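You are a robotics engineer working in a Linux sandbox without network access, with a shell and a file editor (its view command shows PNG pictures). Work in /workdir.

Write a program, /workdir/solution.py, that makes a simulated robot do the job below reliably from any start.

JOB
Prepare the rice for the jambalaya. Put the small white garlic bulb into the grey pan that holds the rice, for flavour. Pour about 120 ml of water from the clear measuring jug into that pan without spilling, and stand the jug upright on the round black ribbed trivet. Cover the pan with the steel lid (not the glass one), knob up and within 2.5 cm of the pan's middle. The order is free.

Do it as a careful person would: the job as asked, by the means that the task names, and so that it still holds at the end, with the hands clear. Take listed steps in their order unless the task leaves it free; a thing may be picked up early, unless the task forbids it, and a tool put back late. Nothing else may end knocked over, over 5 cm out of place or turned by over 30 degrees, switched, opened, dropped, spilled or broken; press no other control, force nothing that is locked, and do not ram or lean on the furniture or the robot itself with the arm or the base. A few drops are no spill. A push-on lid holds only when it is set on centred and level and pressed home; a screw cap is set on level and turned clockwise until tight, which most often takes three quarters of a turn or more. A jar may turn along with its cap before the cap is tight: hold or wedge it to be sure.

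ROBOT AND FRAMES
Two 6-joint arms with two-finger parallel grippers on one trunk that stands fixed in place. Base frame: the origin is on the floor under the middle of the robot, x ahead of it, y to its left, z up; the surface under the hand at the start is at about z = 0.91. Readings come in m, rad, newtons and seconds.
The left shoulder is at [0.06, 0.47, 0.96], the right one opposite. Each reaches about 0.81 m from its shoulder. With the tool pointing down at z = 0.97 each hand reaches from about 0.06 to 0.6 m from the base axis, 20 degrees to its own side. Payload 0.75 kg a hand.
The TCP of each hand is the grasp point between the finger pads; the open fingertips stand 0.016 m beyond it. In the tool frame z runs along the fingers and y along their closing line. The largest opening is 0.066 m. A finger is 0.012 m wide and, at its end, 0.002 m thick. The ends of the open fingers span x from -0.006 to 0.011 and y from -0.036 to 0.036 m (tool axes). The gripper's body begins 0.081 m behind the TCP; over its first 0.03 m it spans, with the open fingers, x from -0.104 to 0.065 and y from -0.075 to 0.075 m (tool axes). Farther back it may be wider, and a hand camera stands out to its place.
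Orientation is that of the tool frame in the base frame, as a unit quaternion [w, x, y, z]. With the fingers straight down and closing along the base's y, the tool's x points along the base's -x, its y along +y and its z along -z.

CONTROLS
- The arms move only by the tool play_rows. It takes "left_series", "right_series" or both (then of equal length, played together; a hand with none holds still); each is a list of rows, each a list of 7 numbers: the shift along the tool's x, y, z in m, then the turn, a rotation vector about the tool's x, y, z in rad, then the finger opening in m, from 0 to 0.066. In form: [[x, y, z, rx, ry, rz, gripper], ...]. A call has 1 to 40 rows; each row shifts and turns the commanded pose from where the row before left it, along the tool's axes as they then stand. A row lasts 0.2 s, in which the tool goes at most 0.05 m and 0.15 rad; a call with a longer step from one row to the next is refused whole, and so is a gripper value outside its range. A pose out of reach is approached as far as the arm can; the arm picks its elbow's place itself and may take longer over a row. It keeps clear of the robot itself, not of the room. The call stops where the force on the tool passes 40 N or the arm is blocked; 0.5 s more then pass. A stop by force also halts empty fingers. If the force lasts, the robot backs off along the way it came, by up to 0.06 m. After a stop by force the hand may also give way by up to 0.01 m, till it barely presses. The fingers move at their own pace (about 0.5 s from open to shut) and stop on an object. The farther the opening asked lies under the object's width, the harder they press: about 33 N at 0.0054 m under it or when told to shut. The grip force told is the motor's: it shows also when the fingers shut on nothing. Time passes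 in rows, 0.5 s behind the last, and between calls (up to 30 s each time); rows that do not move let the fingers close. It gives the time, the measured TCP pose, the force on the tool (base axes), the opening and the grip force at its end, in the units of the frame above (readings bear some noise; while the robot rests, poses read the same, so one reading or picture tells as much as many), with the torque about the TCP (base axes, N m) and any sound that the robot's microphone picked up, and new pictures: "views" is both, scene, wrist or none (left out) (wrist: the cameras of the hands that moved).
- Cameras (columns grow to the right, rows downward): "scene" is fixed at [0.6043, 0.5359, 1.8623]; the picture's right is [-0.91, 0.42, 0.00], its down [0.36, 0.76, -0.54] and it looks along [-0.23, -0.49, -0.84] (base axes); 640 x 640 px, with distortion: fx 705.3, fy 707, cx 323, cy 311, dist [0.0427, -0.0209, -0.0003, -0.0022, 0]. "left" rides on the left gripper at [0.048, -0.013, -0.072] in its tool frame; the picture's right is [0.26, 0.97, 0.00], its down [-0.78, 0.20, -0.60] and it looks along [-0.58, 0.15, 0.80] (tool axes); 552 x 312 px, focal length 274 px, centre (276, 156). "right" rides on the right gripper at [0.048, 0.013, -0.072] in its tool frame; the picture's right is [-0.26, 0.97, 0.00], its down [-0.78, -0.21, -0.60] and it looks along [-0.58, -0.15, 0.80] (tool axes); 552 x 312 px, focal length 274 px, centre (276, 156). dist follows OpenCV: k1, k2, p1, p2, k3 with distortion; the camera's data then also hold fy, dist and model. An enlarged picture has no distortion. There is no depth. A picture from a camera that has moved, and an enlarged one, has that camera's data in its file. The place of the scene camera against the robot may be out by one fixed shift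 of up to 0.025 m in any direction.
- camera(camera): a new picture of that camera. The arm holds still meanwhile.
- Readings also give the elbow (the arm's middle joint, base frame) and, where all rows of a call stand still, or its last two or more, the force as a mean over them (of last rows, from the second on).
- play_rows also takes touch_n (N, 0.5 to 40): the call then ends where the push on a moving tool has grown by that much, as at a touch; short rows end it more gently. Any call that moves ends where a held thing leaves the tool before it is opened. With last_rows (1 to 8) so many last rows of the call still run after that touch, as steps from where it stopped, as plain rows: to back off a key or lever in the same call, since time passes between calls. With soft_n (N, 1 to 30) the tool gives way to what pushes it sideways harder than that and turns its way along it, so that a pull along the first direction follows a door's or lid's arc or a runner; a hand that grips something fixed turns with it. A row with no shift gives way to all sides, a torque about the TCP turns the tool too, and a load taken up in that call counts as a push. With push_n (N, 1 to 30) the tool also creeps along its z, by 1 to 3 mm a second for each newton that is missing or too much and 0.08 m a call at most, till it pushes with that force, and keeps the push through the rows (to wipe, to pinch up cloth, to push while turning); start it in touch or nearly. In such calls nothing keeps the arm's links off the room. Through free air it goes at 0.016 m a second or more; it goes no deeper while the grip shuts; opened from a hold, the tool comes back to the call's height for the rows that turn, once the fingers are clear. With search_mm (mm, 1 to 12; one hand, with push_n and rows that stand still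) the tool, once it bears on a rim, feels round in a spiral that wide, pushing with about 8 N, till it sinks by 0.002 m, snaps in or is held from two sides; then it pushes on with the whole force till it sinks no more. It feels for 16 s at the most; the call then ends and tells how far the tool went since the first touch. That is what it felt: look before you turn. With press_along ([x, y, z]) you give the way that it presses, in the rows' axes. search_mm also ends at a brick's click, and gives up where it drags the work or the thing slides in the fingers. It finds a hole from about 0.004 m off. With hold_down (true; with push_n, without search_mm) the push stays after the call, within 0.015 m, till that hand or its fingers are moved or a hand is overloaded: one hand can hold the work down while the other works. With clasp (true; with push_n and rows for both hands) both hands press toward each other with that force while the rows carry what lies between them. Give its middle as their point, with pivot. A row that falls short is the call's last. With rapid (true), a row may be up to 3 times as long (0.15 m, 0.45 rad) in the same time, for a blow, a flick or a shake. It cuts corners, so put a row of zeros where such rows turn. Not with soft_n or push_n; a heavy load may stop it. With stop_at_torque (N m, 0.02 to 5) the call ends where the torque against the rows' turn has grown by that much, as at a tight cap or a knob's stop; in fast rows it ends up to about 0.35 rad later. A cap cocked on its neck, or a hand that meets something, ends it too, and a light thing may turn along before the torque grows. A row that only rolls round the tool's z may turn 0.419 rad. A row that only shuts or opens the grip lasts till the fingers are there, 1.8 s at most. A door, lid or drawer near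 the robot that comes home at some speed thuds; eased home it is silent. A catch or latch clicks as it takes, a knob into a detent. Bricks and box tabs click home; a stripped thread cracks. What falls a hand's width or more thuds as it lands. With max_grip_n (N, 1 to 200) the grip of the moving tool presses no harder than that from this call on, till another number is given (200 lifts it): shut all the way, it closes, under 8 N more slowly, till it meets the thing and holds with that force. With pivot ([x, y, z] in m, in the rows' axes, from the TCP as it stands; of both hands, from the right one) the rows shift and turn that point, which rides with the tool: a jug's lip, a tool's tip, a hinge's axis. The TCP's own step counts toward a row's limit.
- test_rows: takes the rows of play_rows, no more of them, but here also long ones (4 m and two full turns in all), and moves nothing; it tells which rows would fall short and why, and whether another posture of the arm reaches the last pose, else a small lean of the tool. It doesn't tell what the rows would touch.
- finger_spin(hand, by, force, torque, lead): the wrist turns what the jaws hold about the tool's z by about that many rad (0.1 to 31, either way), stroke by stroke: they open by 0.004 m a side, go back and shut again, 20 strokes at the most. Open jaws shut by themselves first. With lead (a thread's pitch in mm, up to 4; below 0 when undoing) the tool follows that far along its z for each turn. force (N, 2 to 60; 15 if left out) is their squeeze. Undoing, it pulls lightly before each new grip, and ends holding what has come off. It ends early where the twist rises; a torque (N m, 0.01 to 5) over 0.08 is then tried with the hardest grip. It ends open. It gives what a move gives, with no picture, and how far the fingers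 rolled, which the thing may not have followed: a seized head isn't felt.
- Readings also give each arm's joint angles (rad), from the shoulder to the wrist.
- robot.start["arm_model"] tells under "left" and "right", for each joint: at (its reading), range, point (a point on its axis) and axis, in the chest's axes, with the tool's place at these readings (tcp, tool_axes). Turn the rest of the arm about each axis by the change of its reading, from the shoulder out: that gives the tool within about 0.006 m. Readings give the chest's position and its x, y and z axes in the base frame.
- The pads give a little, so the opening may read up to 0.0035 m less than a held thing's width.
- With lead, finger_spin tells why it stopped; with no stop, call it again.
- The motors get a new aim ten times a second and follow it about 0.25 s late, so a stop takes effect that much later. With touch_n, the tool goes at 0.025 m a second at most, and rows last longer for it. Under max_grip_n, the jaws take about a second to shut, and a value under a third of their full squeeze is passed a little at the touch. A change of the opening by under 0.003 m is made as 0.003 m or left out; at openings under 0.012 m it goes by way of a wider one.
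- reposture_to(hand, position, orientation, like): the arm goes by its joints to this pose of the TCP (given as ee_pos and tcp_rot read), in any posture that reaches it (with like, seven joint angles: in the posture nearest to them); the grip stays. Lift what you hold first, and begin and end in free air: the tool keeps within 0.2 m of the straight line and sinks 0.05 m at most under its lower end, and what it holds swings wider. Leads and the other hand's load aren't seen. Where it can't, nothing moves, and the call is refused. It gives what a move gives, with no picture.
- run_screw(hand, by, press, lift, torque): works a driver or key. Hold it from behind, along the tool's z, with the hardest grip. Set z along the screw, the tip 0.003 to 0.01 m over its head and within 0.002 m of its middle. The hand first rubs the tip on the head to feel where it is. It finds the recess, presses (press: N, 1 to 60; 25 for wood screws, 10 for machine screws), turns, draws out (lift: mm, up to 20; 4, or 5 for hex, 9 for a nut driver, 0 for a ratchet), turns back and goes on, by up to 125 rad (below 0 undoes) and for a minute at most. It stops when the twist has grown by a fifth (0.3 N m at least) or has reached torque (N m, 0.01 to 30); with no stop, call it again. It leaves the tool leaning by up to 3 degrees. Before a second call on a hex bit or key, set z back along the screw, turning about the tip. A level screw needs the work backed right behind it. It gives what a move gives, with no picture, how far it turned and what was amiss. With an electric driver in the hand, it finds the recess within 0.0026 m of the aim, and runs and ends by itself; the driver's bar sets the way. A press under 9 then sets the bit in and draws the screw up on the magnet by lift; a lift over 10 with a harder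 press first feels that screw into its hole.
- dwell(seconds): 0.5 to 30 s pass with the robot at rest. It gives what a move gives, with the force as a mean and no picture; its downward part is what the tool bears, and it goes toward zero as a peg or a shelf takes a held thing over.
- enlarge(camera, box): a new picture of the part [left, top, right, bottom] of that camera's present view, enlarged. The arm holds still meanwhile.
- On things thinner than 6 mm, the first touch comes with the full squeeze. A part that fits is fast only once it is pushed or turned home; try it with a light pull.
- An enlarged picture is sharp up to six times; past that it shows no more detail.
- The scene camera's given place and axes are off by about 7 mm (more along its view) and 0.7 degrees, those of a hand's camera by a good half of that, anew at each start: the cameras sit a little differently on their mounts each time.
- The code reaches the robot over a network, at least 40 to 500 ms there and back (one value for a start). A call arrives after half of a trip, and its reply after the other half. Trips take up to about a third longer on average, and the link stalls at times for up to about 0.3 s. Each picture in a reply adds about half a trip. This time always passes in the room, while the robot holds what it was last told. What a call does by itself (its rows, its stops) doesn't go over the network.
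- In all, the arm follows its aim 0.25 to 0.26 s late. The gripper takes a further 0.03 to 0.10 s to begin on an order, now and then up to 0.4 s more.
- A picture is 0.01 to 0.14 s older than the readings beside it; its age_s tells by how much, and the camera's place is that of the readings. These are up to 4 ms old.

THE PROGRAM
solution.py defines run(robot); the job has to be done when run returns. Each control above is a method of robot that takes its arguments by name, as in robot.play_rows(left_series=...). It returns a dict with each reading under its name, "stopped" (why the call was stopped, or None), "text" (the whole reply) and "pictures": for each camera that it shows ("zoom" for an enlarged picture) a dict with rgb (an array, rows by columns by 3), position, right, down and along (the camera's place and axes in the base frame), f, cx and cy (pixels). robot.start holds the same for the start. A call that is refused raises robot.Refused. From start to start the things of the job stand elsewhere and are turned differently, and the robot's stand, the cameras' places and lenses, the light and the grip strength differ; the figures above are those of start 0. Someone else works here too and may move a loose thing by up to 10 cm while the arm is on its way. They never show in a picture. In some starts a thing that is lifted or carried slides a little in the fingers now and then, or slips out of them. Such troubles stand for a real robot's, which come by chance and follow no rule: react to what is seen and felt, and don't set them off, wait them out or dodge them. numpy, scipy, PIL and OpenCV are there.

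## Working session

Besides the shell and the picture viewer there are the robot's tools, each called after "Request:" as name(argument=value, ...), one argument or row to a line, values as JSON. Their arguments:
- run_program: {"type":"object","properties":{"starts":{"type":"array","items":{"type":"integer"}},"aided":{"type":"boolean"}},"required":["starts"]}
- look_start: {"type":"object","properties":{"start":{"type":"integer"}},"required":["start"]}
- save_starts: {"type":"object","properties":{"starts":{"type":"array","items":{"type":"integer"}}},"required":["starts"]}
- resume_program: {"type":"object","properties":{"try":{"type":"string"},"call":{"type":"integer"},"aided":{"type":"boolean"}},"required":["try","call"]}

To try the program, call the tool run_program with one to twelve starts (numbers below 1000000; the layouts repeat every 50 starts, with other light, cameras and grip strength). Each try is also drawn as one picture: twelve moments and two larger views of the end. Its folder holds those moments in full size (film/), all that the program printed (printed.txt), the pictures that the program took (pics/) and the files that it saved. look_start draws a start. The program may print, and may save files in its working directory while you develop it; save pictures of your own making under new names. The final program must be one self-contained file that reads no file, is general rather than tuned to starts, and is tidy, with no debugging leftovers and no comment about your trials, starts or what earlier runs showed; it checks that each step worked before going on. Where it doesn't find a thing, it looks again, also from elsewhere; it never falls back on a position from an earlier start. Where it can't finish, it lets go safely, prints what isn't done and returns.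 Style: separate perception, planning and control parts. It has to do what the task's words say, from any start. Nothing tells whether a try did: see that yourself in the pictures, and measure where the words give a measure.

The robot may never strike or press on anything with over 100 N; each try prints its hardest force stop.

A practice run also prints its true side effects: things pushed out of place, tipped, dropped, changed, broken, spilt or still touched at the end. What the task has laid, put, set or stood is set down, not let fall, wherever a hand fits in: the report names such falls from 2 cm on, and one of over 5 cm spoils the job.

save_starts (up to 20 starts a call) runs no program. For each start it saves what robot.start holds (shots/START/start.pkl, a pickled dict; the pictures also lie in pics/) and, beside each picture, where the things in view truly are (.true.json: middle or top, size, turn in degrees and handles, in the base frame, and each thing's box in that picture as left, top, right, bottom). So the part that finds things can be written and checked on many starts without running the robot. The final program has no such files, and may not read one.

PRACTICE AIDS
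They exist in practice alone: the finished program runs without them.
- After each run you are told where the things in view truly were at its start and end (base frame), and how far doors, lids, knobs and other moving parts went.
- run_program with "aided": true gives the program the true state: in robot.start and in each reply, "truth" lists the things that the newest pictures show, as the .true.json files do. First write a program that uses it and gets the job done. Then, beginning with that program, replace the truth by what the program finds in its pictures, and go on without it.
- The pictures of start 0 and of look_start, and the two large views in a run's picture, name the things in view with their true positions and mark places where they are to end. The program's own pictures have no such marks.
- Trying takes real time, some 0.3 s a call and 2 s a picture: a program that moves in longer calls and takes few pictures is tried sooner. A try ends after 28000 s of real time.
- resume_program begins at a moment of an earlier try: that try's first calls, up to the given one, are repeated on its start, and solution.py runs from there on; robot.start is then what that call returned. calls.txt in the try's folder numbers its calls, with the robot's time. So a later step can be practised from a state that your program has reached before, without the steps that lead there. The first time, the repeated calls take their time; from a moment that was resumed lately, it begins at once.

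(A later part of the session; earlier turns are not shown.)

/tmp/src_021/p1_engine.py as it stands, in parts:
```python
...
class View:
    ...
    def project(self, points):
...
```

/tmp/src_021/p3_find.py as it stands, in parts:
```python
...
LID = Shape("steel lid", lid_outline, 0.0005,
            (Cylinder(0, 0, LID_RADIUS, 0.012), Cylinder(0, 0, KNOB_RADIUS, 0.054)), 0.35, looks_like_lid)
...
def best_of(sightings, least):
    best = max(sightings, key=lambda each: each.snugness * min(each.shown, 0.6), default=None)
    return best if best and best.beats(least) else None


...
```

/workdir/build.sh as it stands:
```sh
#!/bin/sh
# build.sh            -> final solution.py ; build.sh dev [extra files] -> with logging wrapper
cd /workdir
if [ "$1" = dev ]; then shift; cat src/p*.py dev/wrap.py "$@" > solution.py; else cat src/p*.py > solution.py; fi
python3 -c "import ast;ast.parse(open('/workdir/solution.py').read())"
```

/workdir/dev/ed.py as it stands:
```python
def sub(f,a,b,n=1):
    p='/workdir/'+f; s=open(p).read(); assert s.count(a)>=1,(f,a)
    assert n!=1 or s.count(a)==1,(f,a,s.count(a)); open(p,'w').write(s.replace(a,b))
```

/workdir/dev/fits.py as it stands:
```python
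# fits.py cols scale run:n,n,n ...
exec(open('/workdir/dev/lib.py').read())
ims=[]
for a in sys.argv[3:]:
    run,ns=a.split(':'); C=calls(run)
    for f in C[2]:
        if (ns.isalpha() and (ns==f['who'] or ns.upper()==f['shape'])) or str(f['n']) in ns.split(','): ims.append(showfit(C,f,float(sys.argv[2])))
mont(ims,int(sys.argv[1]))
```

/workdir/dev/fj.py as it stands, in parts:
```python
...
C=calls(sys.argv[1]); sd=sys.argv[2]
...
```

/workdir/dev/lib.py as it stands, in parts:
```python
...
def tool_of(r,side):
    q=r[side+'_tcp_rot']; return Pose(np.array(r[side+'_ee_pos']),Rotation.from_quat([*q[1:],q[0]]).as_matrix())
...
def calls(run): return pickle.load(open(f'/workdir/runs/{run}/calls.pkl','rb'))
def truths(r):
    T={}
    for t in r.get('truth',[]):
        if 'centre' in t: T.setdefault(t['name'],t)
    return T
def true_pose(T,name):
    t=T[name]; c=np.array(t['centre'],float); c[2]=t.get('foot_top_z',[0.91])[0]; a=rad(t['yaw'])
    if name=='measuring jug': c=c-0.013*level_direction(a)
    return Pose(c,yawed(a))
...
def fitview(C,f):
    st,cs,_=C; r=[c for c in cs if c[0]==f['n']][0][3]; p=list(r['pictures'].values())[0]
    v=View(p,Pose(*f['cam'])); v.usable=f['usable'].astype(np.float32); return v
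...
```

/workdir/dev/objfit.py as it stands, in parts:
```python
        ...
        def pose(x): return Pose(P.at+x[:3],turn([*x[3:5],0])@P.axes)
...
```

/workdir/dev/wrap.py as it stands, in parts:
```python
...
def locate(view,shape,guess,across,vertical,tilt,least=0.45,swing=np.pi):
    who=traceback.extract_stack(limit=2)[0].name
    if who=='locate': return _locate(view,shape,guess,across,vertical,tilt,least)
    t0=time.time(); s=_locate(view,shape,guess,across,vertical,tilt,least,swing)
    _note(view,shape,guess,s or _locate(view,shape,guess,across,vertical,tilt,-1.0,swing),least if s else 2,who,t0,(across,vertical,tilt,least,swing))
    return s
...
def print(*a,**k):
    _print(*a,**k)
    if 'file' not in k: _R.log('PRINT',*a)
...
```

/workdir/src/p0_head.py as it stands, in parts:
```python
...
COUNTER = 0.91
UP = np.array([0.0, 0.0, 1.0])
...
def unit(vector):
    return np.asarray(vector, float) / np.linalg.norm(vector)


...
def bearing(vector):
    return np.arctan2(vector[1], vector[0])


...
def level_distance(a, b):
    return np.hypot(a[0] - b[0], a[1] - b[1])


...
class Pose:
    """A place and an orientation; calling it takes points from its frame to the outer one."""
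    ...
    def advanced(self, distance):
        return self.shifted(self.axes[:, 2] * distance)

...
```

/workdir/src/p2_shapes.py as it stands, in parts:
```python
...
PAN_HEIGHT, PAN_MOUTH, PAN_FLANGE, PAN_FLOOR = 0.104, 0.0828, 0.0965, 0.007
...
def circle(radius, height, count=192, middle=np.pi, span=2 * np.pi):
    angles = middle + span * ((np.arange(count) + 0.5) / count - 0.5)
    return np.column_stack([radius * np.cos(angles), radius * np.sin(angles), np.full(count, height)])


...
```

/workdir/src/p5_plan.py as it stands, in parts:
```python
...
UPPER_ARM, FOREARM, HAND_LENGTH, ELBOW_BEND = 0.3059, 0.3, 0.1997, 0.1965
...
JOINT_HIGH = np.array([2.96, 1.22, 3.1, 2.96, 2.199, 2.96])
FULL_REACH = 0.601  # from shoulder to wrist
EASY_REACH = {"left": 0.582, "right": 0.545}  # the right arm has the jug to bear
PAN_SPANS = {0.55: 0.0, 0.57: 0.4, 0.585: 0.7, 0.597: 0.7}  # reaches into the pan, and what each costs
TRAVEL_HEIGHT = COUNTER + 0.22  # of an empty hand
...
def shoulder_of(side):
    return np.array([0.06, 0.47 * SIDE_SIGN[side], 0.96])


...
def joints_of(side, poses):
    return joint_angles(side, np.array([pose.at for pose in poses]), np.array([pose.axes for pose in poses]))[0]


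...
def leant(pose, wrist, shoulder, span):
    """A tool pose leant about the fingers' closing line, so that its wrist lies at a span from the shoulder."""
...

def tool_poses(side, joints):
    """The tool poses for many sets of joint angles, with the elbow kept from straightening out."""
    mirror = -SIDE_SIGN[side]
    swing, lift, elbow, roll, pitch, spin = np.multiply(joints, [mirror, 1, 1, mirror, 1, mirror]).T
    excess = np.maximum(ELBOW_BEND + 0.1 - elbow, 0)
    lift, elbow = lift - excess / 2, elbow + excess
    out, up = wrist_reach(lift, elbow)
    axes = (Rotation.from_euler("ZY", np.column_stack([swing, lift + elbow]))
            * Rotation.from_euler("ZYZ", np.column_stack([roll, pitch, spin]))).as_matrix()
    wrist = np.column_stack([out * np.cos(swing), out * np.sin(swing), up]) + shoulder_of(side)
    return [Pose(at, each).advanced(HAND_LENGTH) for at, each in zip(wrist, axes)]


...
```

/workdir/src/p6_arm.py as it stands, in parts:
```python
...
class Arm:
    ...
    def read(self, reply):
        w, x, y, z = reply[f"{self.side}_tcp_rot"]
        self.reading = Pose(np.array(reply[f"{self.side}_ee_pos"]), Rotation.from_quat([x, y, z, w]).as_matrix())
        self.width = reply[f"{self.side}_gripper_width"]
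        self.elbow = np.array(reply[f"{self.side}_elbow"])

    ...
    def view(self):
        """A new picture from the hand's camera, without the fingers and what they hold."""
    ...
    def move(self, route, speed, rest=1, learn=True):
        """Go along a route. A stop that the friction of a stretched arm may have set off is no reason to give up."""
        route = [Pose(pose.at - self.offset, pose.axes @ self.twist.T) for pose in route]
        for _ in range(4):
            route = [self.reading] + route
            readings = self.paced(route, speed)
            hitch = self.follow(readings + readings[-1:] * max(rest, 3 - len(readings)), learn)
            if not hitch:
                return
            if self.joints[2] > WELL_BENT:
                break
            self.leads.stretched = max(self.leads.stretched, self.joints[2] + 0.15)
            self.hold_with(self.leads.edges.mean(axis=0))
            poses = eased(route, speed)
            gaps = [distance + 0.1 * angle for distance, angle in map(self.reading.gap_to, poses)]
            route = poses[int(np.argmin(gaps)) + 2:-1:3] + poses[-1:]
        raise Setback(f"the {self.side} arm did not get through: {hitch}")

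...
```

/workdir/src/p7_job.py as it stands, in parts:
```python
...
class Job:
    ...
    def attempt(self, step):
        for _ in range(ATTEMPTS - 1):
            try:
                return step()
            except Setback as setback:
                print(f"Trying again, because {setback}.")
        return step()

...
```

```bash
cd /workdir; grep -H "plan the place for the steel\|plan the steel" runs/024*/log.txt | cut -c6-130; cat dev/fj.py; python3 - <<'EOF'
exec(open('/workdir/dev/lib.py').read())
st,cs,_=calls('025_start131')
for c in cs:
    if 36<=c[0]<=73 and c[1]=='play_rows':
        r=c[3]; t=tool_of(r,'left'); J=joints_of('left',[t])[0]; sp=np.linalg.norm(t.advanced(-HAND_LENGTH).at-shoulder_of('left'))
        print(c[0],len(c[2]['left_series']),f"{r['time_s']:.0f}",t.at.round(3),J.round(2),f'span {sp:.3f}',np.round(r['left_force']),r['left_gripper_width'])
EOF
```

```text
024_start112/log.txt:[22 38s] plan the steel lid 1.64 [0.7528 0.2729 0.9553] heading -36 lean 62
024_start112/log.txt:[36 65s] plan the place for the steel lid 0.95 [ 0.591  -0.0341  1.0899] heading -24 lean 62
024_start126/log.txt:[22 40s] plan the steel lid 2.91 [0.7131 0.0979 0.9557] heading -51 lean 68
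024_start126/log.txt:[37 81s] plan the place for the steel lid 1.46 [ 0.4411 -0.0934  1.0939] heading -87 lean 68
024_start127/log.txt:[22 35s] plan the steel lid 1.69 [0.6631 0.2843 0.9553] heading -58 lean 62
024_start127/log.txt:[36 62s] plan the place for the steel lid 0.68 [0.6037 0.0276 1.0945] heading -58 lean 62
024_start131/log.txt:[22 46s] plan the steel lid 1.28 [0.7007 0.2156 0.955 ] heading -1 lean 56
024_start131/log.txt:[35 75s] plan the place for the steel lid 0.41 [ 0.4942 -0.079   1.0935] heading -49 lean 55
024_start134/log.txt:[22 41s] plan the steel lid 1.07 [0.6712 0.2601 0.955 ] heading 2 lean 56
024_start134/log.txt:[36 70s] plan the place for the steel lid 0.35 [ 0.5415 -0.0225  1.0924] heading -46 lean 56
024_start137/log.txt:[20 28s] plan the steel lid 0.33 [0.6066 0.3756 0.955 ] heading -9 lean 35
024_start137/log.txt:[30 46s] plan the place for the steel lid 0.06 [0.4018 0.029  1.0934] heading -56 lean 35
024_start138/log.txt:[23 40s] plan the steel lid 0.80 [0.6282 0.2609 0.955 ] heading -41 lean 56
024_start138/log.txt:[34 66s] plan the place for the steel lid 0.11 [0.3519 0.0444 1.0915] heading -90 lean 55
024_start145/log.txt:[20 28s] plan the steel lid 0.80 [0.6678 0.327  0.9549] heading 4 lean 50
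024_start145/log.txt:[32 53s] plan the place for the steel lid 0.14 [0.471  0.052  1.0923] heading -31 lean 49
# fj.py run side from to : forces with joints
exec(open('/workdir/dev/lib.py').read())
C=calls(sys.argv[1]); sd=sys.argv[2]
for n,name,kw,r,t in C[1]:
    if int(sys.argv[3])<=n<=int(sys.argv[4]) and sd+'_series' in kw:
        T=tool_of(r,sd); q,w=joint_angles(sd,T.at[None],T.axes[None])
        print(n,f"{r['time_s']:.0f}",len(kw[sd+'_series']),np.round(T.at,3),'q',np.round(r[sd+'_joint angles'],2),'span %.3f'%np.linalg.norm(w),'F',r[sd+'_force'],'T',r[sd+'_ft_torque'],(r['stopped'] or '')[:18])
36 40 92 [0.581 0.049 1.11 ] [ 0.75  0.56  0.9  -0.35  0.74  0.4 ] span 0.569 [ 2. -1.  5.] 0.0333
37 40 101 [ 0.523 -0.054  1.096] [ 0.89  0.71  0.67 -0.2   0.8   0.21] span 0.589 [-10.  12.  -3.] 0.0322
38 38 109 [ 0.497 -0.093  1.098] [ 0.94  0.8   0.49 -0.12  0.86  0.12] span 0.599 [ 19. -25.   5.] 0.0322
40 40 119 [ 0.498 -0.096  1.082] [ 0.94  0.87  0.4  -0.12  0.92  0.11] span 0.603 [-12.  15.  -8.] 0.0322
41 40 128 [ 0.498 -0.094  1.092] [ 0.94  0.91  0.27 -0.11  1.01  0.09] span 0.605 [-7. 10. -3.] 0.0322
42 40 136 [ 0.498 -0.091  1.074] [ 0.94  0.9   0.33 -0.13  1.01  0.1 ] span 0.605 [ 14. -19.   0.] 0.0317
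43 28 137 [ 0.497 -0.089  1.082] [ 0.94  0.9   0.31 -0.13  1.03  0.09] span 0.605 [-4.  6. -6.] 0.0317
44 2 139 [ 0.496 -0.087  1.096] [ 0.94  0.91  0.26 -0.12  1.06  0.09] span 0.606 [ 0.  0. -1.] 0.0317
45 39 147 [ 0.492 -0.081  1.094] [ 0.94  0.86  0.35 -0.14  1.05  0.08] span 0.604 [ 3. -3. -6.] 0.0317
46 40 156 [ 0.488 -0.072  1.117] [ 0.94  0.81  0.37 -0.15  1.07  0.08] span 0.604 [ 12. -15.   1.] 0.0294
47 36 164 [ 0.488 -0.078  1.11 ] [ 0.94  0.87  0.27 -0.14  1.11  0.08] span 0.605 [ 1. -0. -7.] 0.0294
48 40 173 [ 0.487 -0.075  1.082] [ 0.94  0.85  0.37 -0.13  1.1   0.08] span 0.604 [-7. 11. -1.] 0.0294
49 10 176 [ 0.488 -0.079  1.109] [ 0.94  0.8   0.42 -0.13  1.01  0.08] span 0.602 [ 19. -28.   7.] 0.0294
50 40 185 [ 0.487 -0.073  1.137] [ 0.94  0.8   0.34 -0.12  1.05  0.08] span 0.604 [ 16. -20.   5.] 0.029
51 40 194 [ 0.492 -0.078  1.081] [ 0.93  0.86  0.36 -0.11  1.07  0.07] span 0.604 [ 14. -20.   1.] 0.0285
52 29 201 [ 0.492 -0.075  1.104] [ 0.93  0.91  0.21 -0.11  1.15  0.06] span 0.606 [ 3. -3. -8.] 0.0283
54 40 209 [ 0.484 -0.064  1.142] [ 0.93  0.82  0.27 -0.12  1.15  0.06] span 0.606 [-2.  3.  3.] 0.0283
55 2 210 [ 0.482 -0.061  1.141] [ 0.93  0.75  0.39 -0.12  1.09  0.07] span 0.603 [ 10. -12.   1.] 0.0283
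56 40 219 [ 0.476 -0.053  1.169] [ 0.93  0.62  0.57 -0.12  0.97  0.08] span 0.595 [ 10. -14.   8.] 0.0282
57 40 228 [ 0.477 -0.051  1.184] [ 0.92  0.6   0.58 -0.12  0.94  0.09] span 0.595 [ 7. -8. -4.] 0.0274
58 40 236 [ 0.485 -0.057  1.145] [ 0.92  0.59  0.73 -0.12  0.81  0.1 ] span 0.585 [ 2. -4.  6.] 0.0254
59 40 245 [ 0.487 -0.056  1.144] [ 0.91  0.56  0.81 -0.11  0.71  0.11] span 0.578 [ 0. -4.  6.] 0.0254
60 35 253 [ 0.49  -0.055  1.144] [ 0.9   0.53  0.9  -0.1   0.6   0.11] span 0.569 [0. 0. 3.] 0.0254
61 33 260 [ 0.491 -0.055  1.146] [ 0.9   0.54  0.86 -0.12  0.64  0.13] span 0.573 [-7.  9. -3.] 0.0254
62 13 264 [ 0.491 -0.053  1.144] [ 0.9   0.54  0.86 -0.12  0.66  0.13] span 0.573 [-12.  15.  -7.] 0.0254
63 14 268 [ 0.49  -0.054  1.144] [ 0.9   0.54  0.85 -0.12  0.66  0.12] span 0.573 [-9. 12. -3.] 0.0254
65 8 271 [ 0.492 -0.063  1.146] [ 0.91  0.55  0.87 -0.14  0.58  0.15] span 0.572 [-9. 13. -4.] 0.0254
66 12 274 [ 0.493 -0.062  1.147] [ 0.91  0.55  0.87 -0.13  0.58  0.13] span 0.571 [-10.  13.  -4.] 0.0254
67 13 277 [ 0.494 -0.061  1.15 ] [ 0.91  0.55  0.87 -0.13  0.57  0.13] span 0.572 [-1. -1.  4.] 0.0254
68 13 281 [ 0.495 -0.062  1.146] [ 0.91  0.56  0.86 -0.16  0.59  0.16] span 0.573 [-9. 14. -5.] 0.0254
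69 9 283 [ 0.496 -0.064  1.117] [ 0.91  0.56  0.95 -0.17  0.51  0.18] span 0.563 [  9. -12.   5.] 0.0254
70 14 287 [ 0.494 -0.061  1.113] [ 0.91  0.53  1.03 -0.2   0.43  0.21] span 0.554 [ 15. -22.   4.] 0.0254
71 2 288 [ 0.491 -0.057  1.107] [ 0.91  0.51  1.07 -0.21  0.42  0.22] span 0.549 [ 18. -23.   4.] 0.0254
72 1 289 [ 0.49  -0.057  1.111] [ 0.91  0.51  1.07 -0.22  0.42  0.22] span 0.549 [ 4. -3. -5.] 0.0654
73 2 291 [ 0.49  -0.057  1.112] [ 0.91  0.51  1.07 -0.21  0.42  0.22] span 0.549 [ 4. -3. -6.] 0.0654
```

```bash
cd /workdir; python3 - <<'EOF'
import sys; sys.path.insert(0,'dev')
from ed import sub
sub('src/p5_plan.py','''FULL_REACH = 0.601  # from shoulder to wrist
''','''UTMOST_REACH, FULL_REACH = 0.597, 0.601  # from shoulder to wrist; beyond the first, the arm is hard to steer
''')
sub('src/p5_plan.py','''0.585: 0.7, 0.597: 0.7}''','''0.585: 0.7, UTMOST_REACH: 0.7}''')
sub('src/p5_plan.py','''def tool_poses(side, joints):''','''def within_reach(side, pose):
    """A tool pose leant as far as it takes to keep the wrist within the utmost reach."""
    wrist, shoulder = pose.advanced(-HAND_LENGTH).at, shoulder_of(side)
    return leant(pose, wrist, shoulder, UTMOST_REACH) if np.linalg.norm(wrist - shoulder) > UTMOST_REACH else pose


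def tool_poses(side, joints):''')
sub('src/p6_arm.py','''        route = [Pose(pose.at - self.offset, pose.axes @ self.twist.T) for pose in route]''','''        route = [within_reach(self.side, Pose(pose.at - self.offset, pose.axes @ self.twist.T)) for pose in route]''')
EOF
cat > dev/farlid.py <<'EOF'
def _MAIN(robot):
    job=Job(robot); job.attempt(job.survey)
    sd=job.set_down; n=[0]
    def off(arm,seat,support=None):
        n[0]+=1
        if n[0]==1: seat=seat+0.027*unit((seat-shoulder_of('left'))*[1,1,0])+UP*0.006; support=None
        sd(arm,seat,support)
    job.set_down=off
    job.attempt(job.cover_pan); print('lid done')
EOF
./build.sh dev dev/farlid.py; awk 'length>120{print FILENAME":"FNR": "length}' src/p*.py
```

```text
(no output)
```

Request:
run_program(
  starts=[131,112,127,117],
  aided=true,
)

```text
start 131: the program ran to its end; ended at 145 s after 51 calls; force stops 0; side effects: rice lid is still touched; picture: runs/026_start131/film.png
truly, at the start (base frame, m): garlic bulb middle [0.398, 0.251, 0.936], turned 41.0 degrees; rice pan middle [0.49, -0.055, 0.962], turned -83.0 degrees; measuring jug middle [0.403, -0.297, 0.982], turned -82.0 degrees; trivet top [0.58, -0.291, 0.928], turned -2.0 degrees; steel lid middle [0.695, 0.233, 0.937], turned 46.0 degrees; rice pan rim top [0.49, -0.055, 1.014], turned -83.0 degrees; lid middle [0.44, -0.58, 1.004], turned 90.0 degrees; lid middle [0.41, -0.65, 1.004], turned 90.0 degrees; oregano jar middle [0.44, -0.58, 0.96], turned 90.0 degrees; paprika jar middle [0.41, -0.65, 0.96], turned 90.0 degrees; salt shaker middle [0.43, -0.72, 0.954], turned 90.0 degrees; pepper mill middle [0.38, -0.8, 1.0], turned 90.0 degrees; trivet middle [0.58, -0.291, 0.919], turned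 -2.0 degrees; onion middle [0.4, 0.84, 0.949], turned 90.0 degrees
truly, at the end (base frame, m): garlic bulb middle [0.398, 0.251, 0.936], turned 41.0 degrees; rice pan middle [0.49, -0.055, 0.962], turned -83.0 degrees; measuring jug middle [0.403, -0.297, 0.982], turned -82.0 degrees; trivet top [0.58, -0.291, 0.928], turned -2.0 degrees; steel lid middle [0.488, -0.05, 1.143], turned -3.0 degrees; lid middle [0.41, -0.65, 1.004], turned 90.0 degrees; lid middle [0.44, -0.58, 1.004], turned 90.0 degrees; paprika jar middle [0.41, -0.65, 0.96], turned 90.0 degrees; oregano jar middle [0.44, -0.58, 0.96], turned 90.0 degrees; pepper mill middle [0.38, -0.8, 1.0], turned 90.0 degrees; trivet middle [0.58, -0.291, 0.919], turned -2.0 degrees; salt shaker middle [0.43, -0.72, 0.954], turned 90.0 degrees; hot sauce bottle middle [0.4, -0.9, 1.001], turned 90.0 degrees
truly, parts that move: kitchen timer's dial turns from 0 (shut) to 355 (open) degrees: 0 at the start, 0 to 0 on the way, 0 at the end
Trying again, because there is no clear way to the place for the steel lid.
Trying again, because the left hand did not get where it was sent.
Trying again, because there is no clear way to the place for the steel lid.
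Trying again, because there is no clear way to the place for the steel lid.
Traceback (most recent call last):
  File "solution.py", line 2342, in run
    try: (_MAIN if '_MAIN' in globals() else _run)(_R)
         ~~~~~~~~~~~~~~~~~~~~~~~~~~~~~~~~~~~~~~~~~^^^^
  File "solution.py", line 2353, in _MAIN
    job.attempt(job.cover_pan); print('lid done')
    ~~~~~~~~~~~^^^^^^^^^^^^^^^
  File "solution.py", line 2228, in attempt
    return step()
  File "solution.py", line 2219, in cover_pan
    self.set_down(self.left, self.world.lid_seat, PAN)
    ~~~~~~~~~~~~~^^^^^^^^^^^^^^^^^^^^^^^^^^^^^^^^^^^^^
  File "solution.py", line 2351, in off
    sd(arm,seat,support)
    ~~^^^^^^^^^^^^^^^^^^
  File "solution.py", line 2034, in set_down
    self.put_down(arm, self.route_of(plan, f"the place for the {arm.load.shape.name}"), seat, support)
                       ~~~~~~~~~~~~~^^^^^^^^^^^^^^^^^^^^^^^^^^^^^^^^^^^^^^^^^^^^^^^^^^
  File "solution.py", line 2332, in _route_of
    _R.log('plan',purpose,f'{plan.cost:.2f}',g and f'{g.at} heading {np.degrees(wrapped(bearing(g.axes[:,1])-np.pi/2)):.0f} lean {np.degrees(np.arccos(-g.axes[2,2])):.0f}'); return _ro(plan,purpose)
                                                                                                                                                                                     ~~~^^^^^^^^^^^^^^
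  File "solution.py", line 1855, in route_of
    raise Setback(f"there is no clear way to {purpose}")
<run_path>.Setback: there is no clear way to the place for the steel lid

start 112: the program ran to its end; ended at 379 s after 155 calls; force stops 0; side effects: rice lid is still touched; picture: runs/026_start112/film.png
truly, at the start (base frame, m): garlic bulb middle [0.399, 0.069, 0.936], turned -155.0 degrees; rice pan middle [0.554, -0.031, 0.962], turned -1.0 degrees; measuring jug middle [0.412, -0.249, 0.982], turned -129.0 degrees; trivet top [0.631, -0.267, 0.928], turned 87.0 degrees; steel lid middle [0.715, 0.279, 0.937], turned -33.0 degrees; rice pan rim top [0.554, -0.031, 1.014], turned -1.0 degrees; lid middle [0.49, -0.58, 1.004], turned 90.0 degrees; lid middle [0.46, -0.65, 1.004], turned 90.0 degrees; oregano jar middle [0.49, -0.58, 0.96], turned 90.0 degrees; pepper mill middle [0.43, -0.8, 1.0], turned 90.0 degrees
truly, at the end (base frame, m): garlic bulb middle [0.399, 0.069, 0.936], turned -155.0 degrees; rice pan middle [0.554, -0.031, 0.962], turned -1.0 degrees; measuring jug middle [0.412, -0.249, 0.982], turned -129.0 degrees; trivet top [0.631, -0.267, 0.928], turned 87.0 degrees; steel lid middle [0.54, -0.047, 1.069], turned -60.0 degrees; trivet middle [0.631, -0.267, 0.919], turned 87.0 degrees; lid middle [0.46, -0.65, 1.004], turned 90.0 degrees; lid middle [0.49, -0.58, 1.004], turned 90.0 degrees; paprika jar middle [0.46, -0.65, 0.96], turned 90.0 degrees; oregano jar middle [0.49, -0.58, 0.96], turned 90.0 degrees; pepper mill middle [0.43, -0.8, 1.0], turned 90.0 degrees; salt shaker middle [0.48, -0.72, 0.954], turned 90.0 degrees; lid middle [0.45, -0.9, 1.087], turned 90.0 degrees; hot sauce bottle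 middle [0.45, -0.9, 1.001], turned 90.0 degrees
truly, parts that move: kitchen timer's dial turns from 0 (shut) to 355 (open) degrees: 0 at the start, 0 to 0 on the way, 0 at the end
Trying again, because the steel lid does not sit well.
Trying again, because the pan is nowhere to be seen.
Trying again, because the pan is nowhere to be seen.
Trying again, because the pan is not where it was.
Traceback (most recent call last):
  File "solution.py", line 2342, in run
    try: (_MAIN if '_MAIN' in globals() else _run)(_R)
         ~~~~~~~~~~~~~~~~~~~~~~~~~~~~~~~~~~~~~~~~~^^^^
  File "solution.py", line 2353, in _MAIN
    job.attempt(job.cover_pan); print('lid done')
    ~~~~~~~~~~~^^^^^^^^^^^^^^^
  File "solution.py", line 2228, in attempt
    return step()
  File "solution.py", line 2218, in cover_pan
    self.find(PAN)
    ~~~~~~~~~^^^^^
  File "solution.py", line 1903, in find
    raise Setback(f"the {shape.name} is nowhere to be seen")
<run_path>.Setback: the pan is nowhere to be seen

start 127: the program ran to its end; ended at 124 s after 58 calls; force stops 0; side effects: none; picture: runs/026_start127/film.png
truly, at the start (base frame, m): garlic bulb middle [0.473, 0.257, 0.936], turned 131.0 degrees; rice pan middle [0.599, 0.013, 0.962], turned -170.0 degrees; measuring jug middle [0.496, -0.243, 0.982], turned 71.0 degrees; trivet top [0.69, -0.24, 0.928], turned 90.0 degrees; steel lid middle [0.66, 0.27, 0.937], turned 76.0 degrees; rice pan rim top [0.599, 0.013, 1.014], turned -170.0 degrees; lid middle [0.51, -0.6, 1.004], turned 90.0 degrees; lid middle [0.54, -0.53, 1.004], turned 90.0 degrees; paprika jar middle [0.51, -0.6, 0.96], turned 90.0 degrees; oregano jar middle [0.54, -0.53, 0.96], turned 90.0 degrees; salt shaker middle [0.53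, -0.67, 0.954], turned 90.0 degrees; pepper mill middle [0.48, -0.75, 1.0], turned 90.0 degrees; lid middle [0.5, -0.85, 1.087], turned 90.0 degrees
truly, at the end (base frame, m): garlic bulb middle [0.473, 0.257, 0.936], turned 131.0 degrees; rice pan middle [0.597, 0.014, 0.962], turned -170.0 degrees; measuring jug middle [0.496, -0.243, 0.982], turned 71.0 degrees; trivet top [0.69, -0.24, 0.928], turned 90.0 degrees; steel lid middle [0.599, 0.013, 1.035], turned 76.0 degrees; rice pan rim top [0.597, 0.014, 1.014], turned -170.0 degrees; lid middle [0.51, -0.6, 1.004], turned 90.0 degrees; lid middle [0.54, -0.53, 1.004], turned 90.0 degrees; pepper mill middle [0.48, -0.75, 1.0], turned 90.0 degrees; paprika jar middle [0.51, -0.6, 0.96], turned 90.0 degrees; oregano jar middle [0.54, -0.53, 0.96], turned 90.0 degrees; salt shaker middle [0.53, -0.67, 0.954], turned 90.0 degrees; hot sauce bottle middle [0.5, -0.85, 1.001], turned 90.0 degrees
truly, parts that move: kitchen timer's dial turns from 0 (shut) to 355 (open) degrees: 0 at the start, 0 to 0 on the way, 0 at the end
Trying again, because there is no clear way to the place for the steel lid.
lid done

start 117: the program ran to its end; ended at 235 s after 91 calls; force stops 0; side effects: none; picture: runs/026_start117/film.png
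truly, at the start (base frame, m): garlic bulb middle [0.393, 0.259, 0.936], turned -94.0 degrees; rice pan middle [0.546, -0.027, 0.962], turned -95.0 degrees; measuring jug middle [0.409, -0.277, 0.982], turned -92.0 degrees; trivet top [0.626, -0.244, 0.928], turned -97.0 degrees; steel lid middle [0.661, 0.259, 0.937], turned 120.0 degrees; rice pan rim top [0.546, -0.027, 1.014], turned -95.0 degrees; lid middle [0.49, -0.58, 1.004], turned 90.0 degrees; lid middle [0.46, -0.65, 1.004], turned 90.0 degrees; oregano jar middle [0.49, -0.58, 0.96], turned 90.0 degrees; paprika jar middle [0.46, -0.65, 0.96], turned 90.0 degrees; salt shaker middle [0.48, -0.72, 0.954], turned 90.0 degrees; pepper mill middle [0.43, -0.8, 1.0], turned 90.0 degrees
truly, at the end (base frame, m): garlic bulb middle [0.393, 0.259, 0.936], turned -94.0 degrees; rice pan middle [0.546, -0.027, 0.962], turned -95.0 degrees; measuring jug middle [0.409, -0.277, 0.982], turned -92.0 degrees; trivet top [0.626, -0.244, 0.928], turned -97.0 degrees; steel lid middle [0.547, -0.03, 1.039], turned 131.0 degrees; rice pan rim top [0.546, -0.027, 1.014], turned -95.0 degrees; lid middle [0.46, -0.65, 1.004], turned 90.0 degrees; lid middle [0.49, -0.58, 1.004], turned 90.0 degrees; paprika jar middle [0.46, -0.65, 0.96], turned 90.0 degrees; oregano jar middle [0.49, -0.58, 0.96], turned 90.0 degrees; pepper mill middle [0.43, -0.8, 1.0], turned 90.0 degrees; salt shaker middle [0.48, -0.72, 0.954], turned 90.0 degrees; lid middle [0.45, -0.9, 1.087], turned 90.0 degrees; hot sauce bottle middle [0.45, -0.9, 1.001], turned 90.0 degrees
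truly, parts that move: kitchen timer's dial turns from 0 (shut) to 355 (open) degrees: 0 at the start, 0 to 0 on the way, 0 at the end
Trying again, because the steel lid does not sit well.
lid done
```

```bash
cd /workdir; sed -n '/plan the steel/,$p' runs/026_start131/log.txt | cut -c1-170 | grep -v "^ \|^Trace\|^<"; python3 dev/fj.py 026_start131 left 30 51 | cut -c1-150; python3 - <<'EOF'
exec(open('/workdir/dev/lib.py').read())
import os
for d in sorted(glob.glob('/workdir/runs/0[12]*_start*')):
    if not os.path.exists(d+'/calls.pkl'): continue
    try: C=calls(os.path.basename(d)); st,cs=C[0],C[1]
    except Exception as e: continue
    last={}
    for c in cs:
        r=c[3]
        if not isinstance(r,dict): continue
        for n,t in truths(r).items():
            if n in ('rice pan','trivet','steel lid','garlic bulb','measuring jug'):
                p=np.array(t['centre']); 
                if n in last and level_distance(p,last[n][0])>0.04 and abs(p[2]-last[n][0][2])<0.002 and (p[2]<0.99) and c[0]-last[n][1]<12 and not(n=='garlic bulb' and p[2]>0.939): print(os.path.basename(d),n,c[0],(p-last[n][0]).round(3))
                last[n]=(p,c[0])
EOF
```

```text
[22 53s] plan the steel lid 1.28 [0.7007 0.2156 0.955 ] heading -1 lean 56
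[24 66s] settle left left [0, 0, -3] 0.9deg q2 [-33, 2] offset [1, -16, 0] twist [ 0.6  0.8 -0.3]
[25 66s] home_in steel lid sup 0.80/0.75/0.62 shift [-2, -6, 1] turn [-0.1 -0.  -0. ] tilt 0.1 
[26 70s] settle left left [-1, 2, -2] 0.5deg q2 [-33, 1] offset [2, -10, -1] twist [ 0.5  0.8 -0.3]
[27 70s] home_in steel lid sup 0.82/0.74/0.65 shift [0, 1, 0] turn [ 0.1 -0.4 -0. ] tilt 0.4 
[27 70s] settle left left [0, 4, -3] 0.6deg q2 [-33, 1] offset [2, -12, -1] twist [ 0.6  1.2 -0.3]
[28 73s] settle left left [0, 0, 0] 0.5deg q2 [-33, 1] offset [2, -12, -1] twist [ 0.6  1.2 -0.3]
[29 76s] settle left left [-1, 1, 2] 0.3deg q2 [-33, -3] offset [2, -12, -1] twist [ 0.6  1.2 -0.3]
[30 76s] home_in steel lid sup 0.78/0.66/0.65 shift [-1, 1, 1] turn [ 0.3 -1.6 -0. ] tilt 1.6 
[30 76s] settle left left [-2, 2, 2] 1.9deg q2 [-33, -3] offset [4, -12, -2] twist [ 0.7  2.8 -0.6]
[31 78s] grip steel lid rim=False width 0.0326 truth [0.695, 0.231, 0.937]
[33 81s] confirm pan sup 0.92/0.69/1.00 shift [0, 0, 0] turn [0. 0. 0.] tilt 0.0 true [-1, -18, 0] t0
[33 81s] plan the place for the steel lid inf [0.7013 0.2161 0.9802] heading -1 lean 53
[33 81s] PRINT Trying again, because there is no clear way to the place for the steel lid.
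[34 81s] confirm pan sup 0.92/0.69/1.00 shift [0, 0, 0] turn [0. 0. 0.] tilt 0.0 true [-1, -18, 0] t0
[34 81s] plan the place for the steel lid 0.41 [ 0.4932 -0.0806  1.0913] heading -49 lean 54
[37 104s] settle left left [-2, -2, 3] 0.6deg q2 [-40, -4] offset [4, -12, -2] twist [ 0.7  2.8 -0.6]
[38 104s] sight_held steel lid sup 0.62/0.50/0.43 shift [-11, 10, -11] turn [ 0.3  2.7 -0. ] tilt 2.7 true [-4, -8, 16] t13
[38 104s] sight_held steel lid sup 0.73/0.62/0.43 shift [-4, -8, -31] turn [-6.   5.   0.2] tilt 7.4 true [2, -29, -5] t13
[43 128s] settle left left [1, -1, -4] 0.3deg q2 [-50, -1] offset [3, -16, -12] twist [ 0.7  2.8 -0.6]
[44 128s] sight_held steel lid sup 0.62/0.49/0.47 shift [-4, 24, 19] turn [ 1.5 -0.1 -0. ] tilt 1.3 true [2, 1, 16] t16
[44 128s] sight_held steel lid sup 0.64/0.52/0.46 shift [-11, 34, 39] turn [ 5.7 -0.5  0. ] tilt 5.5 true [-4, 12, 35] t16
[44 128s] sight_held steel lid sup 0.68/0.60/0.50 shift [4, -10, -40] turn [-6.8 -8.4  0.2] tilt 11.0 true [14, -38, -43] t16
[48 143s] settle left left [1, 1, 5] 15.0deg q2 [-47, -13] offset [-3, -18, -23] twist [ 0.7  2.8 -0.6]
[48 143s] PRINT Trying again, because the left hand did not get where it was sent.
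[49 143s] confirm pan sup 0.86/0.81/0.48 shift [0, 0, 0] turn [ 0.  -0.1  0. ] tilt 0.1 true [0, -19, 0] t0
[49 143s] plan the place for the steel lid inf [ 0.4922 -0.0813  1.137 ] heading -50 lean 57
[49 143s] PRINT Trying again, because there is no clear way to the place for the steel lid.
[50 143s] confirm pan sup 0.86/0.81/0.48 shift [0, 0, 0] turn [ 0.  -0.1 -0. ] tilt 0.1 true [0, -19, 0] t0
[50 143s] plan the place for the steel lid inf [ 0.4922 -0.0813  1.137 ] heading -50 lean 57
[50 143s] PRINT Trying again, because there is no clear way to the place for the steel lid.
[51 143s] confirm pan sup 0.86/0.81/0.48 shift [0, 0, 0] turn [ 0.  -0.1 -0. ] tilt 0.1 true [0, -19, 0] t0
[51 143s] plan the place for the steel lid inf [ 0.4922 -0.0813  1.137 ] heading -50 lean 57
[51 143s] PRINT Traceback (most recent call last):

31 78 1 [0.699 0.226 0.954] q [ 0.48  0.72  0.    1.13 -0.88  0.52  1.07] span 0.541 F [-15.4, 8.0, 1.4] T [0.02, -0.09, -0.04] 
32 81 10 [0.697 0.228 0.982] q [ 0.48  0.69  0.    1.08 -0.76  0.59  0.93] span 0.547 F [4.4, -2.3, -9.7] T [-0.08, -0.27, -0.26] 
35 92 40 [0.661 0.189 1.111] q [ 0.54  0.57  0.    0.87 -0.48  0.83  0.57] span 0.572 F [25.9, -14.6, 6.8] T [0.16, 0.32, 0.2] 
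36 100 40 [ 0.507 -0.035  1.106] q [ 0.88  0.57  0.    0.89 -0.17  0.71  0.18] span 0.570 F [2.1, -2.4, 4.8] T [0.22, 0.3, 0.05] 
37 104 15 [ 0.491 -0.067  1.09 ] q [ 0.92  0.63  0.    0.84 -0.12  0.7   0.12] span 0.575 F [0.8, 0.6, 3.7] T [0.27, 0.26, 0.02] 
39 115 40 [ 0.491 -0.063  1.126] q [ 0.94  0.66  0.    0.65 -0.21  0.86  0.09] span 0.590 F [-1.7, 2.6, -7.9] T [-0.31, -0.06, -0.06] 
40 120 20 [ 0.493 -0.065  1.117] q [ 0.94  0.68  0.    0.64 -0.23  0.88  0.08] span 0.591 F [5.7, -6.8, 6.9] T [0.25, 0.34, 0.02] 
41 123 10 [ 0.491 -0.067  1.111] q [ 0.94  0.68  0.    0.65 -0.22  0.87  0.08] span 0.590 F [15.1, -19.7, 8.2] T [0.3, 0.28, 0.05] 
42 125 8 [ 0.489 -0.061  1.137] q [ 0.94  0.66  0.    0.61 -0.22  0.9   0.08] span 0.592 F [3.2, -3.4, -6.0] T [-0.22, -0.14, -0.07] 
43 128 8 [ 0.49  -0.063  1.128] q [ 0.94  0.66  0.    0.64 -0.22  0.88  0.09] span 0.591 F [-2.1, 3.0, -0.1] T [0.14, 0.02, 0.06] 
45 136 18 [ 0.494 -0.066  1.159] q [ 0.92  0.69  0.    0.52 -0.13  0.89  0.02] span 0.598 F [-1.0, -0.4, 1.8] T [0.24, 0.06, 0.07] 
46 140 13 [ 0.495 -0.062  1.171] q [ 0.92  0.68  0.    0.52 -0.13  0.88  0.01] span 0.598 F [6.4, -10.2, 7.5] T [0.29, 0.22, 0.12] 
47 141 4 [ 0.498 -0.062  1.163] q [ 0.92  0.68  0.    0.54 -0.14  0.88  0.02] span 0.597 F [8.1, -10.2, 8.2] T [0.25, 0.36, -0.01] 
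48 143 5 [ 0.495 -0.063  1.16 ] q [ 0.92  0.67  0.    0.56 -0.13  0.87  0.02] span 0.596 F [15.8, -21.2, 6.2] T [0.21, 0.07, 0.13] 
012_start21 steel lid 12 [0.055 0.019 0.   ]
012_start3 rice pan 15 [-0.097 -0.053  0.   ]
021_start103 steel lid 142 [-0.06  -0.035  0.   ]
```

```bash
cd /workdir; python3 - <<'EOF'
exec(open('/workdir/dev/lib.py').read())
for run in ('026_start131','025_start131','024_start131'):
    st,cs,_=calls(run); o=[]
    for c in cs:
        T=truths(c[3])
        if c[0]>=30 and 'steel lid' in T and c[0]<50: o.append(f"{c[0]}:t{T['steel lid']['tilt']} w{c[3].get('left_gripper_width')} g{c[3].get('left_grip_force')}")
    print(run,' '.join(o))
print(T['steel lid'])
EOF
python3 dev/fits.py 3 0.7 026_start131:30,38,44
```

```text
026_start131 30:t0 wNone gNone 31:t0 w0.0326 g27.5 32:t1 w0.0326 g28.3 33:t1 wNone gNone 34:t1 wNone gNone 35:t6 w0.0322 g26.5 36:t13 w0.0298 g27.4 37:t13 w0.0298 g27.4 38:t13 wNone gNone 39:t15 w0.0298 g27.0 40:t17 w0.0298 g26.9 41:t17 w0.0298 g27.1 42:t15 w0.0298 g27.8 43:t16 w0.0298 g27.1 44:t16 wNone gNone 45:t11 w0.0298 g27.1 46:t10 w0.0298 g26.6 47:t11 w0.0298 g27.0 48:t11 w0.0298 g28.0 49:t11 wNone gNone
025_start131 30:t0 w0.0659 g0.0 31:t0 wNone gNone 32:t0 w0.0333 g28.5 33:t0 w0.0333 g28.2 34:t0 wNone gNone 35:t0 w0.0333 g27.7 36:t0 w0.0333 g28.0 37:t3 w0.0322 g24.6 38:t4 w0.0322 g25.3 39:t4 wNone gNone 40:t2 w0.0322 g24.7 41:t1 w0.0322 g24.7 42:t2 w0.0317 g23.0 43:t2 w0.0317 g23.6 44:t1 w0.0317 g23.5 45:t3 w0.0317 g23.4 46:t13 w0.0294 g23.8 47:t9 w0.0294 g23.5 48:t14 w0.0294 g22.9 49:t8 w0.0294 g22.8
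024_start131 30:t0 w0.0659 g0.0 31:t0 w0.0659 g0.1 32:t0 wNone gNone 33:t0 w0.0331 g28.0 34:t1 w0.0331 g28.0 35:t1 wNone gNone 36:t0 w0.0331 g27.5 37:t1 w0.0314 g27.7 38:t2 w0.0314 g27.6 39:t2 wNone gNone 40:t0 w0.0314 g27.8 41:t1 w0.0314 g28.5 42:t0 w0.0314 g27.9 43:t0 w0.0314 g28.0 44:t0 wNone gNone 45:t1 w0.0314 g28.3 46:t2 w0.0314 g28.4 47:t2 w0.0314 g28.0 48:t2 wNone gNone 49:t2 wNone gNone
{'name': 'steel lid', 'centre': [0.486, -0.049, 1.035], 'size': [0.182, 0.177, 0.054], 'yaw': -1.0, 'tilt': 0, 'foot_top_z': [1.008, 1.062], 'handles': [[0.486, -0.049, 1.055]]}
```

View /workdir/pics/a.png

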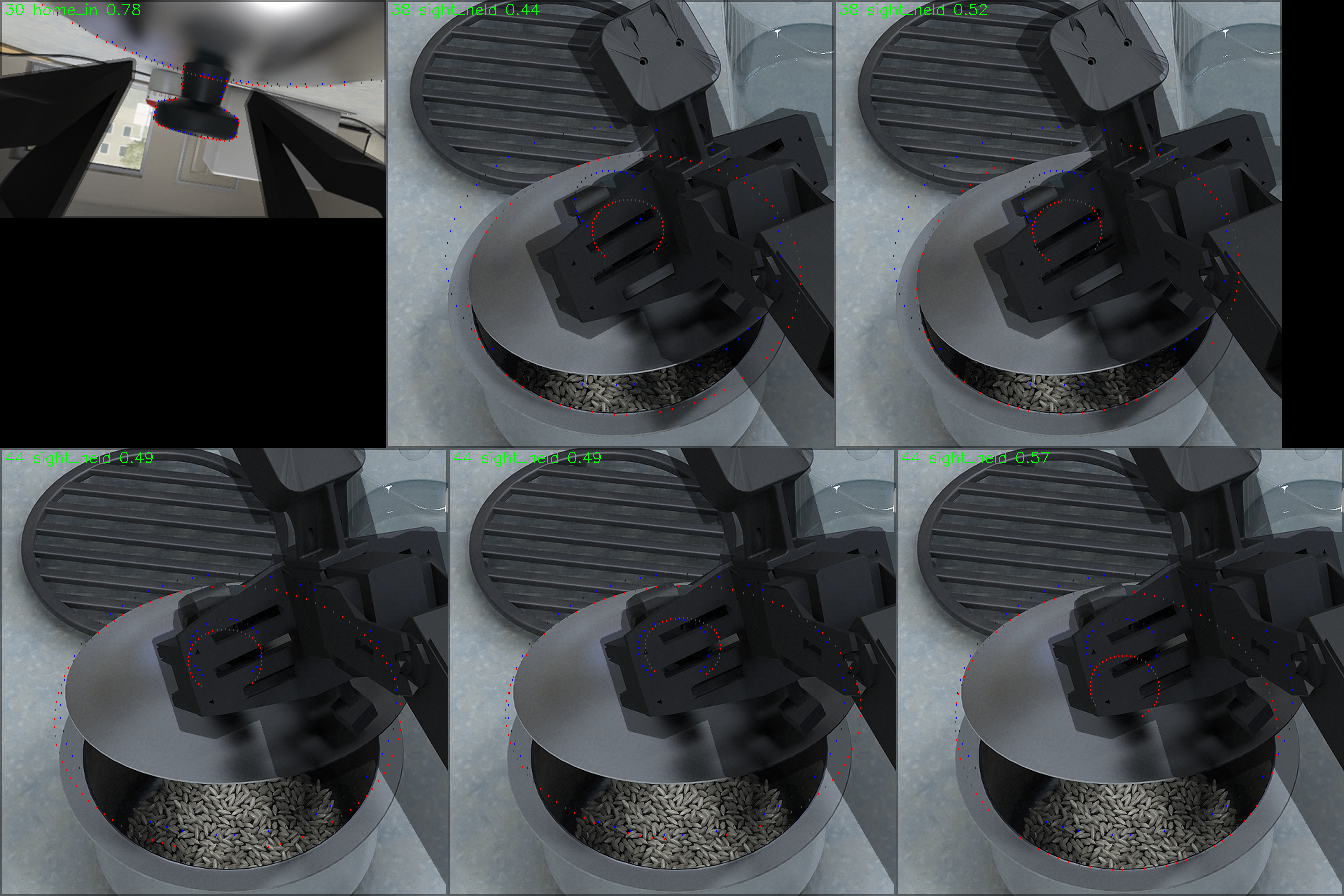

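```bash
cd /workdir; cat > dev/lidfit.py <<'EOF'
exec(open('/workdir/dev/lib.py').read())
import os
def hide_line(view,points,w=7):
    cv2.polylines(view.usable,[view.project(points).round().astype(np.int32)],True,0,w)
def cases(prefixes):
    for d in sorted(glob.glob('/workdir/runs/0*_start*')):
        run=os.path.basename(d)
        if not any(run.startswith(a) for a in prefixes): continue
        C=calls(run); pan=None; seen=set()
        for f in C[2]:
            if f['shape']=='PAN' and f['who']=='confirm' and f['pose'] and f['merit']>0.5:
                eye=np.array(f['cam'][0]); p=np.array(f['pose'][0]); ray=p-eye; pan=Pose(p+ray*(COUNTER-p[2])/ray[2],np.eye(3)) if f['n']>5 else Pose(p*[1,1,0]+UP*COUNTER,np.eye(3))
                if f['truth']: off=pan.at-true_pose({'x':f['truth']},'x').at
            if f['shape']=='LID' and f['who'] in('sight_held','confirm') and f['n'] not in seen and f['guess'][0][2]>0.98 and f['truth']:
                seen.add(f['n']); yield run,C,f,pan,off
if __name__=='__main__' and len(sys.argv)>1:
  for run,C,f,pan,off in cases(sys.argv[1:]):
    g=Pose(*f['guess']); t=f['truth']; o=f"{run} {f['n']:3d} t{t['tilt']:2d} z{1000*(t['centre'][2]-1.035):3.0f}"
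    for mask in (0,1):
        v=fitview(C,f)
        if mask:
            for r in (PAN_MOUTH,PAN_FLANGE): hide_line(v,pan(circle(r,PAN_HEIGHT)))
        S=[]
        for across, vertical, tilt, least in [(0.022, 0.018, 0.045, 0.45), (0.045, 0.045, 0.1, 0.45),(0.05, 0.045, 0.21, 0.55)]:
            S.append(locate(v,LID,g,across,vertical,tilt,least))
            if S[-1] and S[-1].snugness>(0.55,0.72)[mask]: break
        s=best_of(filter(None,S),0.45)
        if not s: o+=' | none'; continue
        e=s.pose(UP*0.027)-off-t['centre']
        o+=f" | {len(S)} {s.snugness:.2f}/{s.shown:.2f} tilt {np.degrees(s.pose.tilt):4.1f} to {np.degrees(bearing(s.pose.axes[:,2])):4.0f} err {np.round(e*1000).astype(int)}"
    print(o,flush=True)
EOF
python3 dev/lidfit.py 026_start131 025_start131 024_start131 024_start134 026_start112 023_start145 023_start143
```

```text
023_start143 127 t 8 z 26 | 1 0.89/0.71 tilt  8.4 to  128 err [ 0 -2  1] | 1 0.90/0.51 tilt  8.4 to  129 err [ 0 -1  0]
023_start143 130 t 0 z 37 | 1 0.83/0.66 tilt  0.4 to -100 err [ 0 -1  0] | 1 0.86/0.51 tilt  0.4 to  -99 err [ 0 -2  1]
023_start143 140 t 0 z  0 | 1 0.81/1.00 tilt  0.4 to  135 err [-1 -1  0] | 1 0.81/1.00 tilt  0.4 to  135 err [-1 -1  0]
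023_start145 133 t 1 z 32 | 1 0.86/0.64 tilt  1.1 to -107 err [ 1 -5  3] | 1 0.88/0.53 tilt  1.1 to -108 err [ 1 -5  4]
023_start145 145 t 3 z  5 | 1 0.82/1.00 tilt  3.1 to -103 err [ 1 -5  3] | 1 0.82/0.64 tilt  3.3 to -104 err [ 1 -5  3]
023_start145 146 t 3 z  5 | 1 0.82/1.00 tilt  3.1 to -103 err [ 1 -5  3] | 1 0.82/0.62 tilt  3.3 to -104 err [ 1 -5  3]
023_start145 150 t 3 z  5 | 1 0.82/1.00 tilt  3.1 to -103 err [ 1 -5  3] | 1 0.79/0.62 tilt  3.3 to -104 err [ 1 -6  3]
023_start145 153 t 3 z  5 | 1 0.82/1.00 tilt  3.1 to -103 err [ 1 -5  3] | 1 0.80/0.62 tilt  3.3 to -104 err [ 1 -6  3]
023_start145 156 t 3 z  5 | 1 0.83/1.00 tilt  3.1 to -103 err [ 1 -5  3] | 1 0.81/0.62 tilt  3.2 to -104 err [ 1 -6  3]
024_start131  39 t 2 z 37 | 1 0.91/0.46 tilt  1.8 to  142 err [-1  5  4] | 1 0.93/0.41 tilt  1.8 to  141 err [-1  5  4]
024_start131  49 t 2 z  4 | 1 0.90/0.46 tilt  2.8 to  128 err [-1  2  1] | 1 0.93/0.32 tilt  2.8 to  130 err [-1  3  2]
024_start131  52 t 0 z  0 | 1 0.61/0.46 tilt  3.3 to  137 err [0 1 0] | 1 0.77/0.35 tilt  0.4 to  179 err [-1  3  2]
024_start131  55 t 0 z  0 | 1 0.61/0.47 tilt  3.2 to  117 err [0 1 0] | 1 0.72/0.47 tilt  0.3 to  157 err [0 2 2]
024_start131  62 t 0 z  0 | 1 0.76/1.00 tilt  0.3 to  139 err [-1  2  1] | 1 0.73/0.68 tilt  0.4 to  134 err [-1  2  1]
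024_start134  40 t 1 z 43 | 1 0.86/0.54 tilt  1.7 to  116 err [-2  6  4] | 1 0.86/0.49 tilt  1.7 to  116 err [-2  6  4]
024_start134  50 t 3 z  5 | 1 0.88/0.53 tilt  3.1 to  121 err [0 2 0] | 1 0.93/0.37 tilt  3.1 to  123 err [-1  4  2]
024_start134  53 t 3 z  4 | 1 0.88/0.53 tilt  3.0 to  128 err [-1  2  1] | 1 0.90/0.47 tilt  3.0 to  128 err [-1  3  1]
024_start134  56 t 3 z  5 | 1 0.82/0.53 tilt  3.1 to  134 err [-1  2  0] | 1 0.85/0.43 tilt  3.1 to  132 err [-1  2  0]
024_start134  63 t 0 z  0 | 1 0.56/1.00 tilt  2.8 to  105 err [ 0 -2 -3] | 3 0.65/0.84 tilt  0.4 to  135 err [-1  0  0]
025_start131  39 t 4 z 43 | 1 0.87/0.47 tilt  4.2 to  101 err [-1  4  3] | 1 0.90/0.43 tilt  4.2 to  101 err [0 3 2]
025_start131  53 t15 z 55 | 2 0.74/0.35 tilt 12.3 to  -63 err [ 10 -30 -43] | 3 0.95/0.28 tilt 13.9 to  -58 err [ 1 -1 -4]
025_start131  64 t 7 z 94 | 1 0.73/0.38 tilt  3.4 to  -52 err [ 10 -32 -46] | 1 0.72/0.35 tilt  3.2 to  -54 err [ 10 -33 -48]
025_start131  76 t 2 z  6 | 2 0.81/0.91 tilt  1.2 to  -63 err [0 3 1] | 1 0.79/0.71 tilt  1.2 to  -64 err [0 3 1]
026_start112  42 t 2 z 52 | 1 0.75/0.62 tilt  2.0 to  -76 err [ 0 -1  1] | 3 0.54/0.50 tilt  3.1 to  -91 err [-2  6 -9]
026_start112  54 t 0 z  6 | 1 0.82/1.00 tilt  0.1 to   83 err [-1 -2  1] | 1 0.82/0.87 tilt  0.1 to   83 err [-1 -2  1]
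026_start112  55 t 0 z  6 | 1 0.83/1.00 tilt  0.2 to   94 err [-1 -2  1] | 1 0.82/0.87 tilt  0.1 to   94 err [-1 -2  1]
026_start112 133 t 1 z 41 | 1 0.81/0.71 tilt  1.1 to  -85 err [ 0 -1  1] | 1 0.77/0.57 tilt  1.1 to  -86 err [ 0 -1  1]
026_start131  38 t13 z 39 | 2 0.62/0.43 tilt  7.4 to   49 err [  4  -8 -33] | 3 0.75/0.27 tilt 11.4 to  -41 err [  5 -13 -21]
026_start131  44 t16 z 76 | 3 0.60/0.50 tilt 11.0 to  141 err [ 11 -16 -72] | 3 0.56/0.40 tilt  6.3 to -100 err [  5  -6 -31]
```

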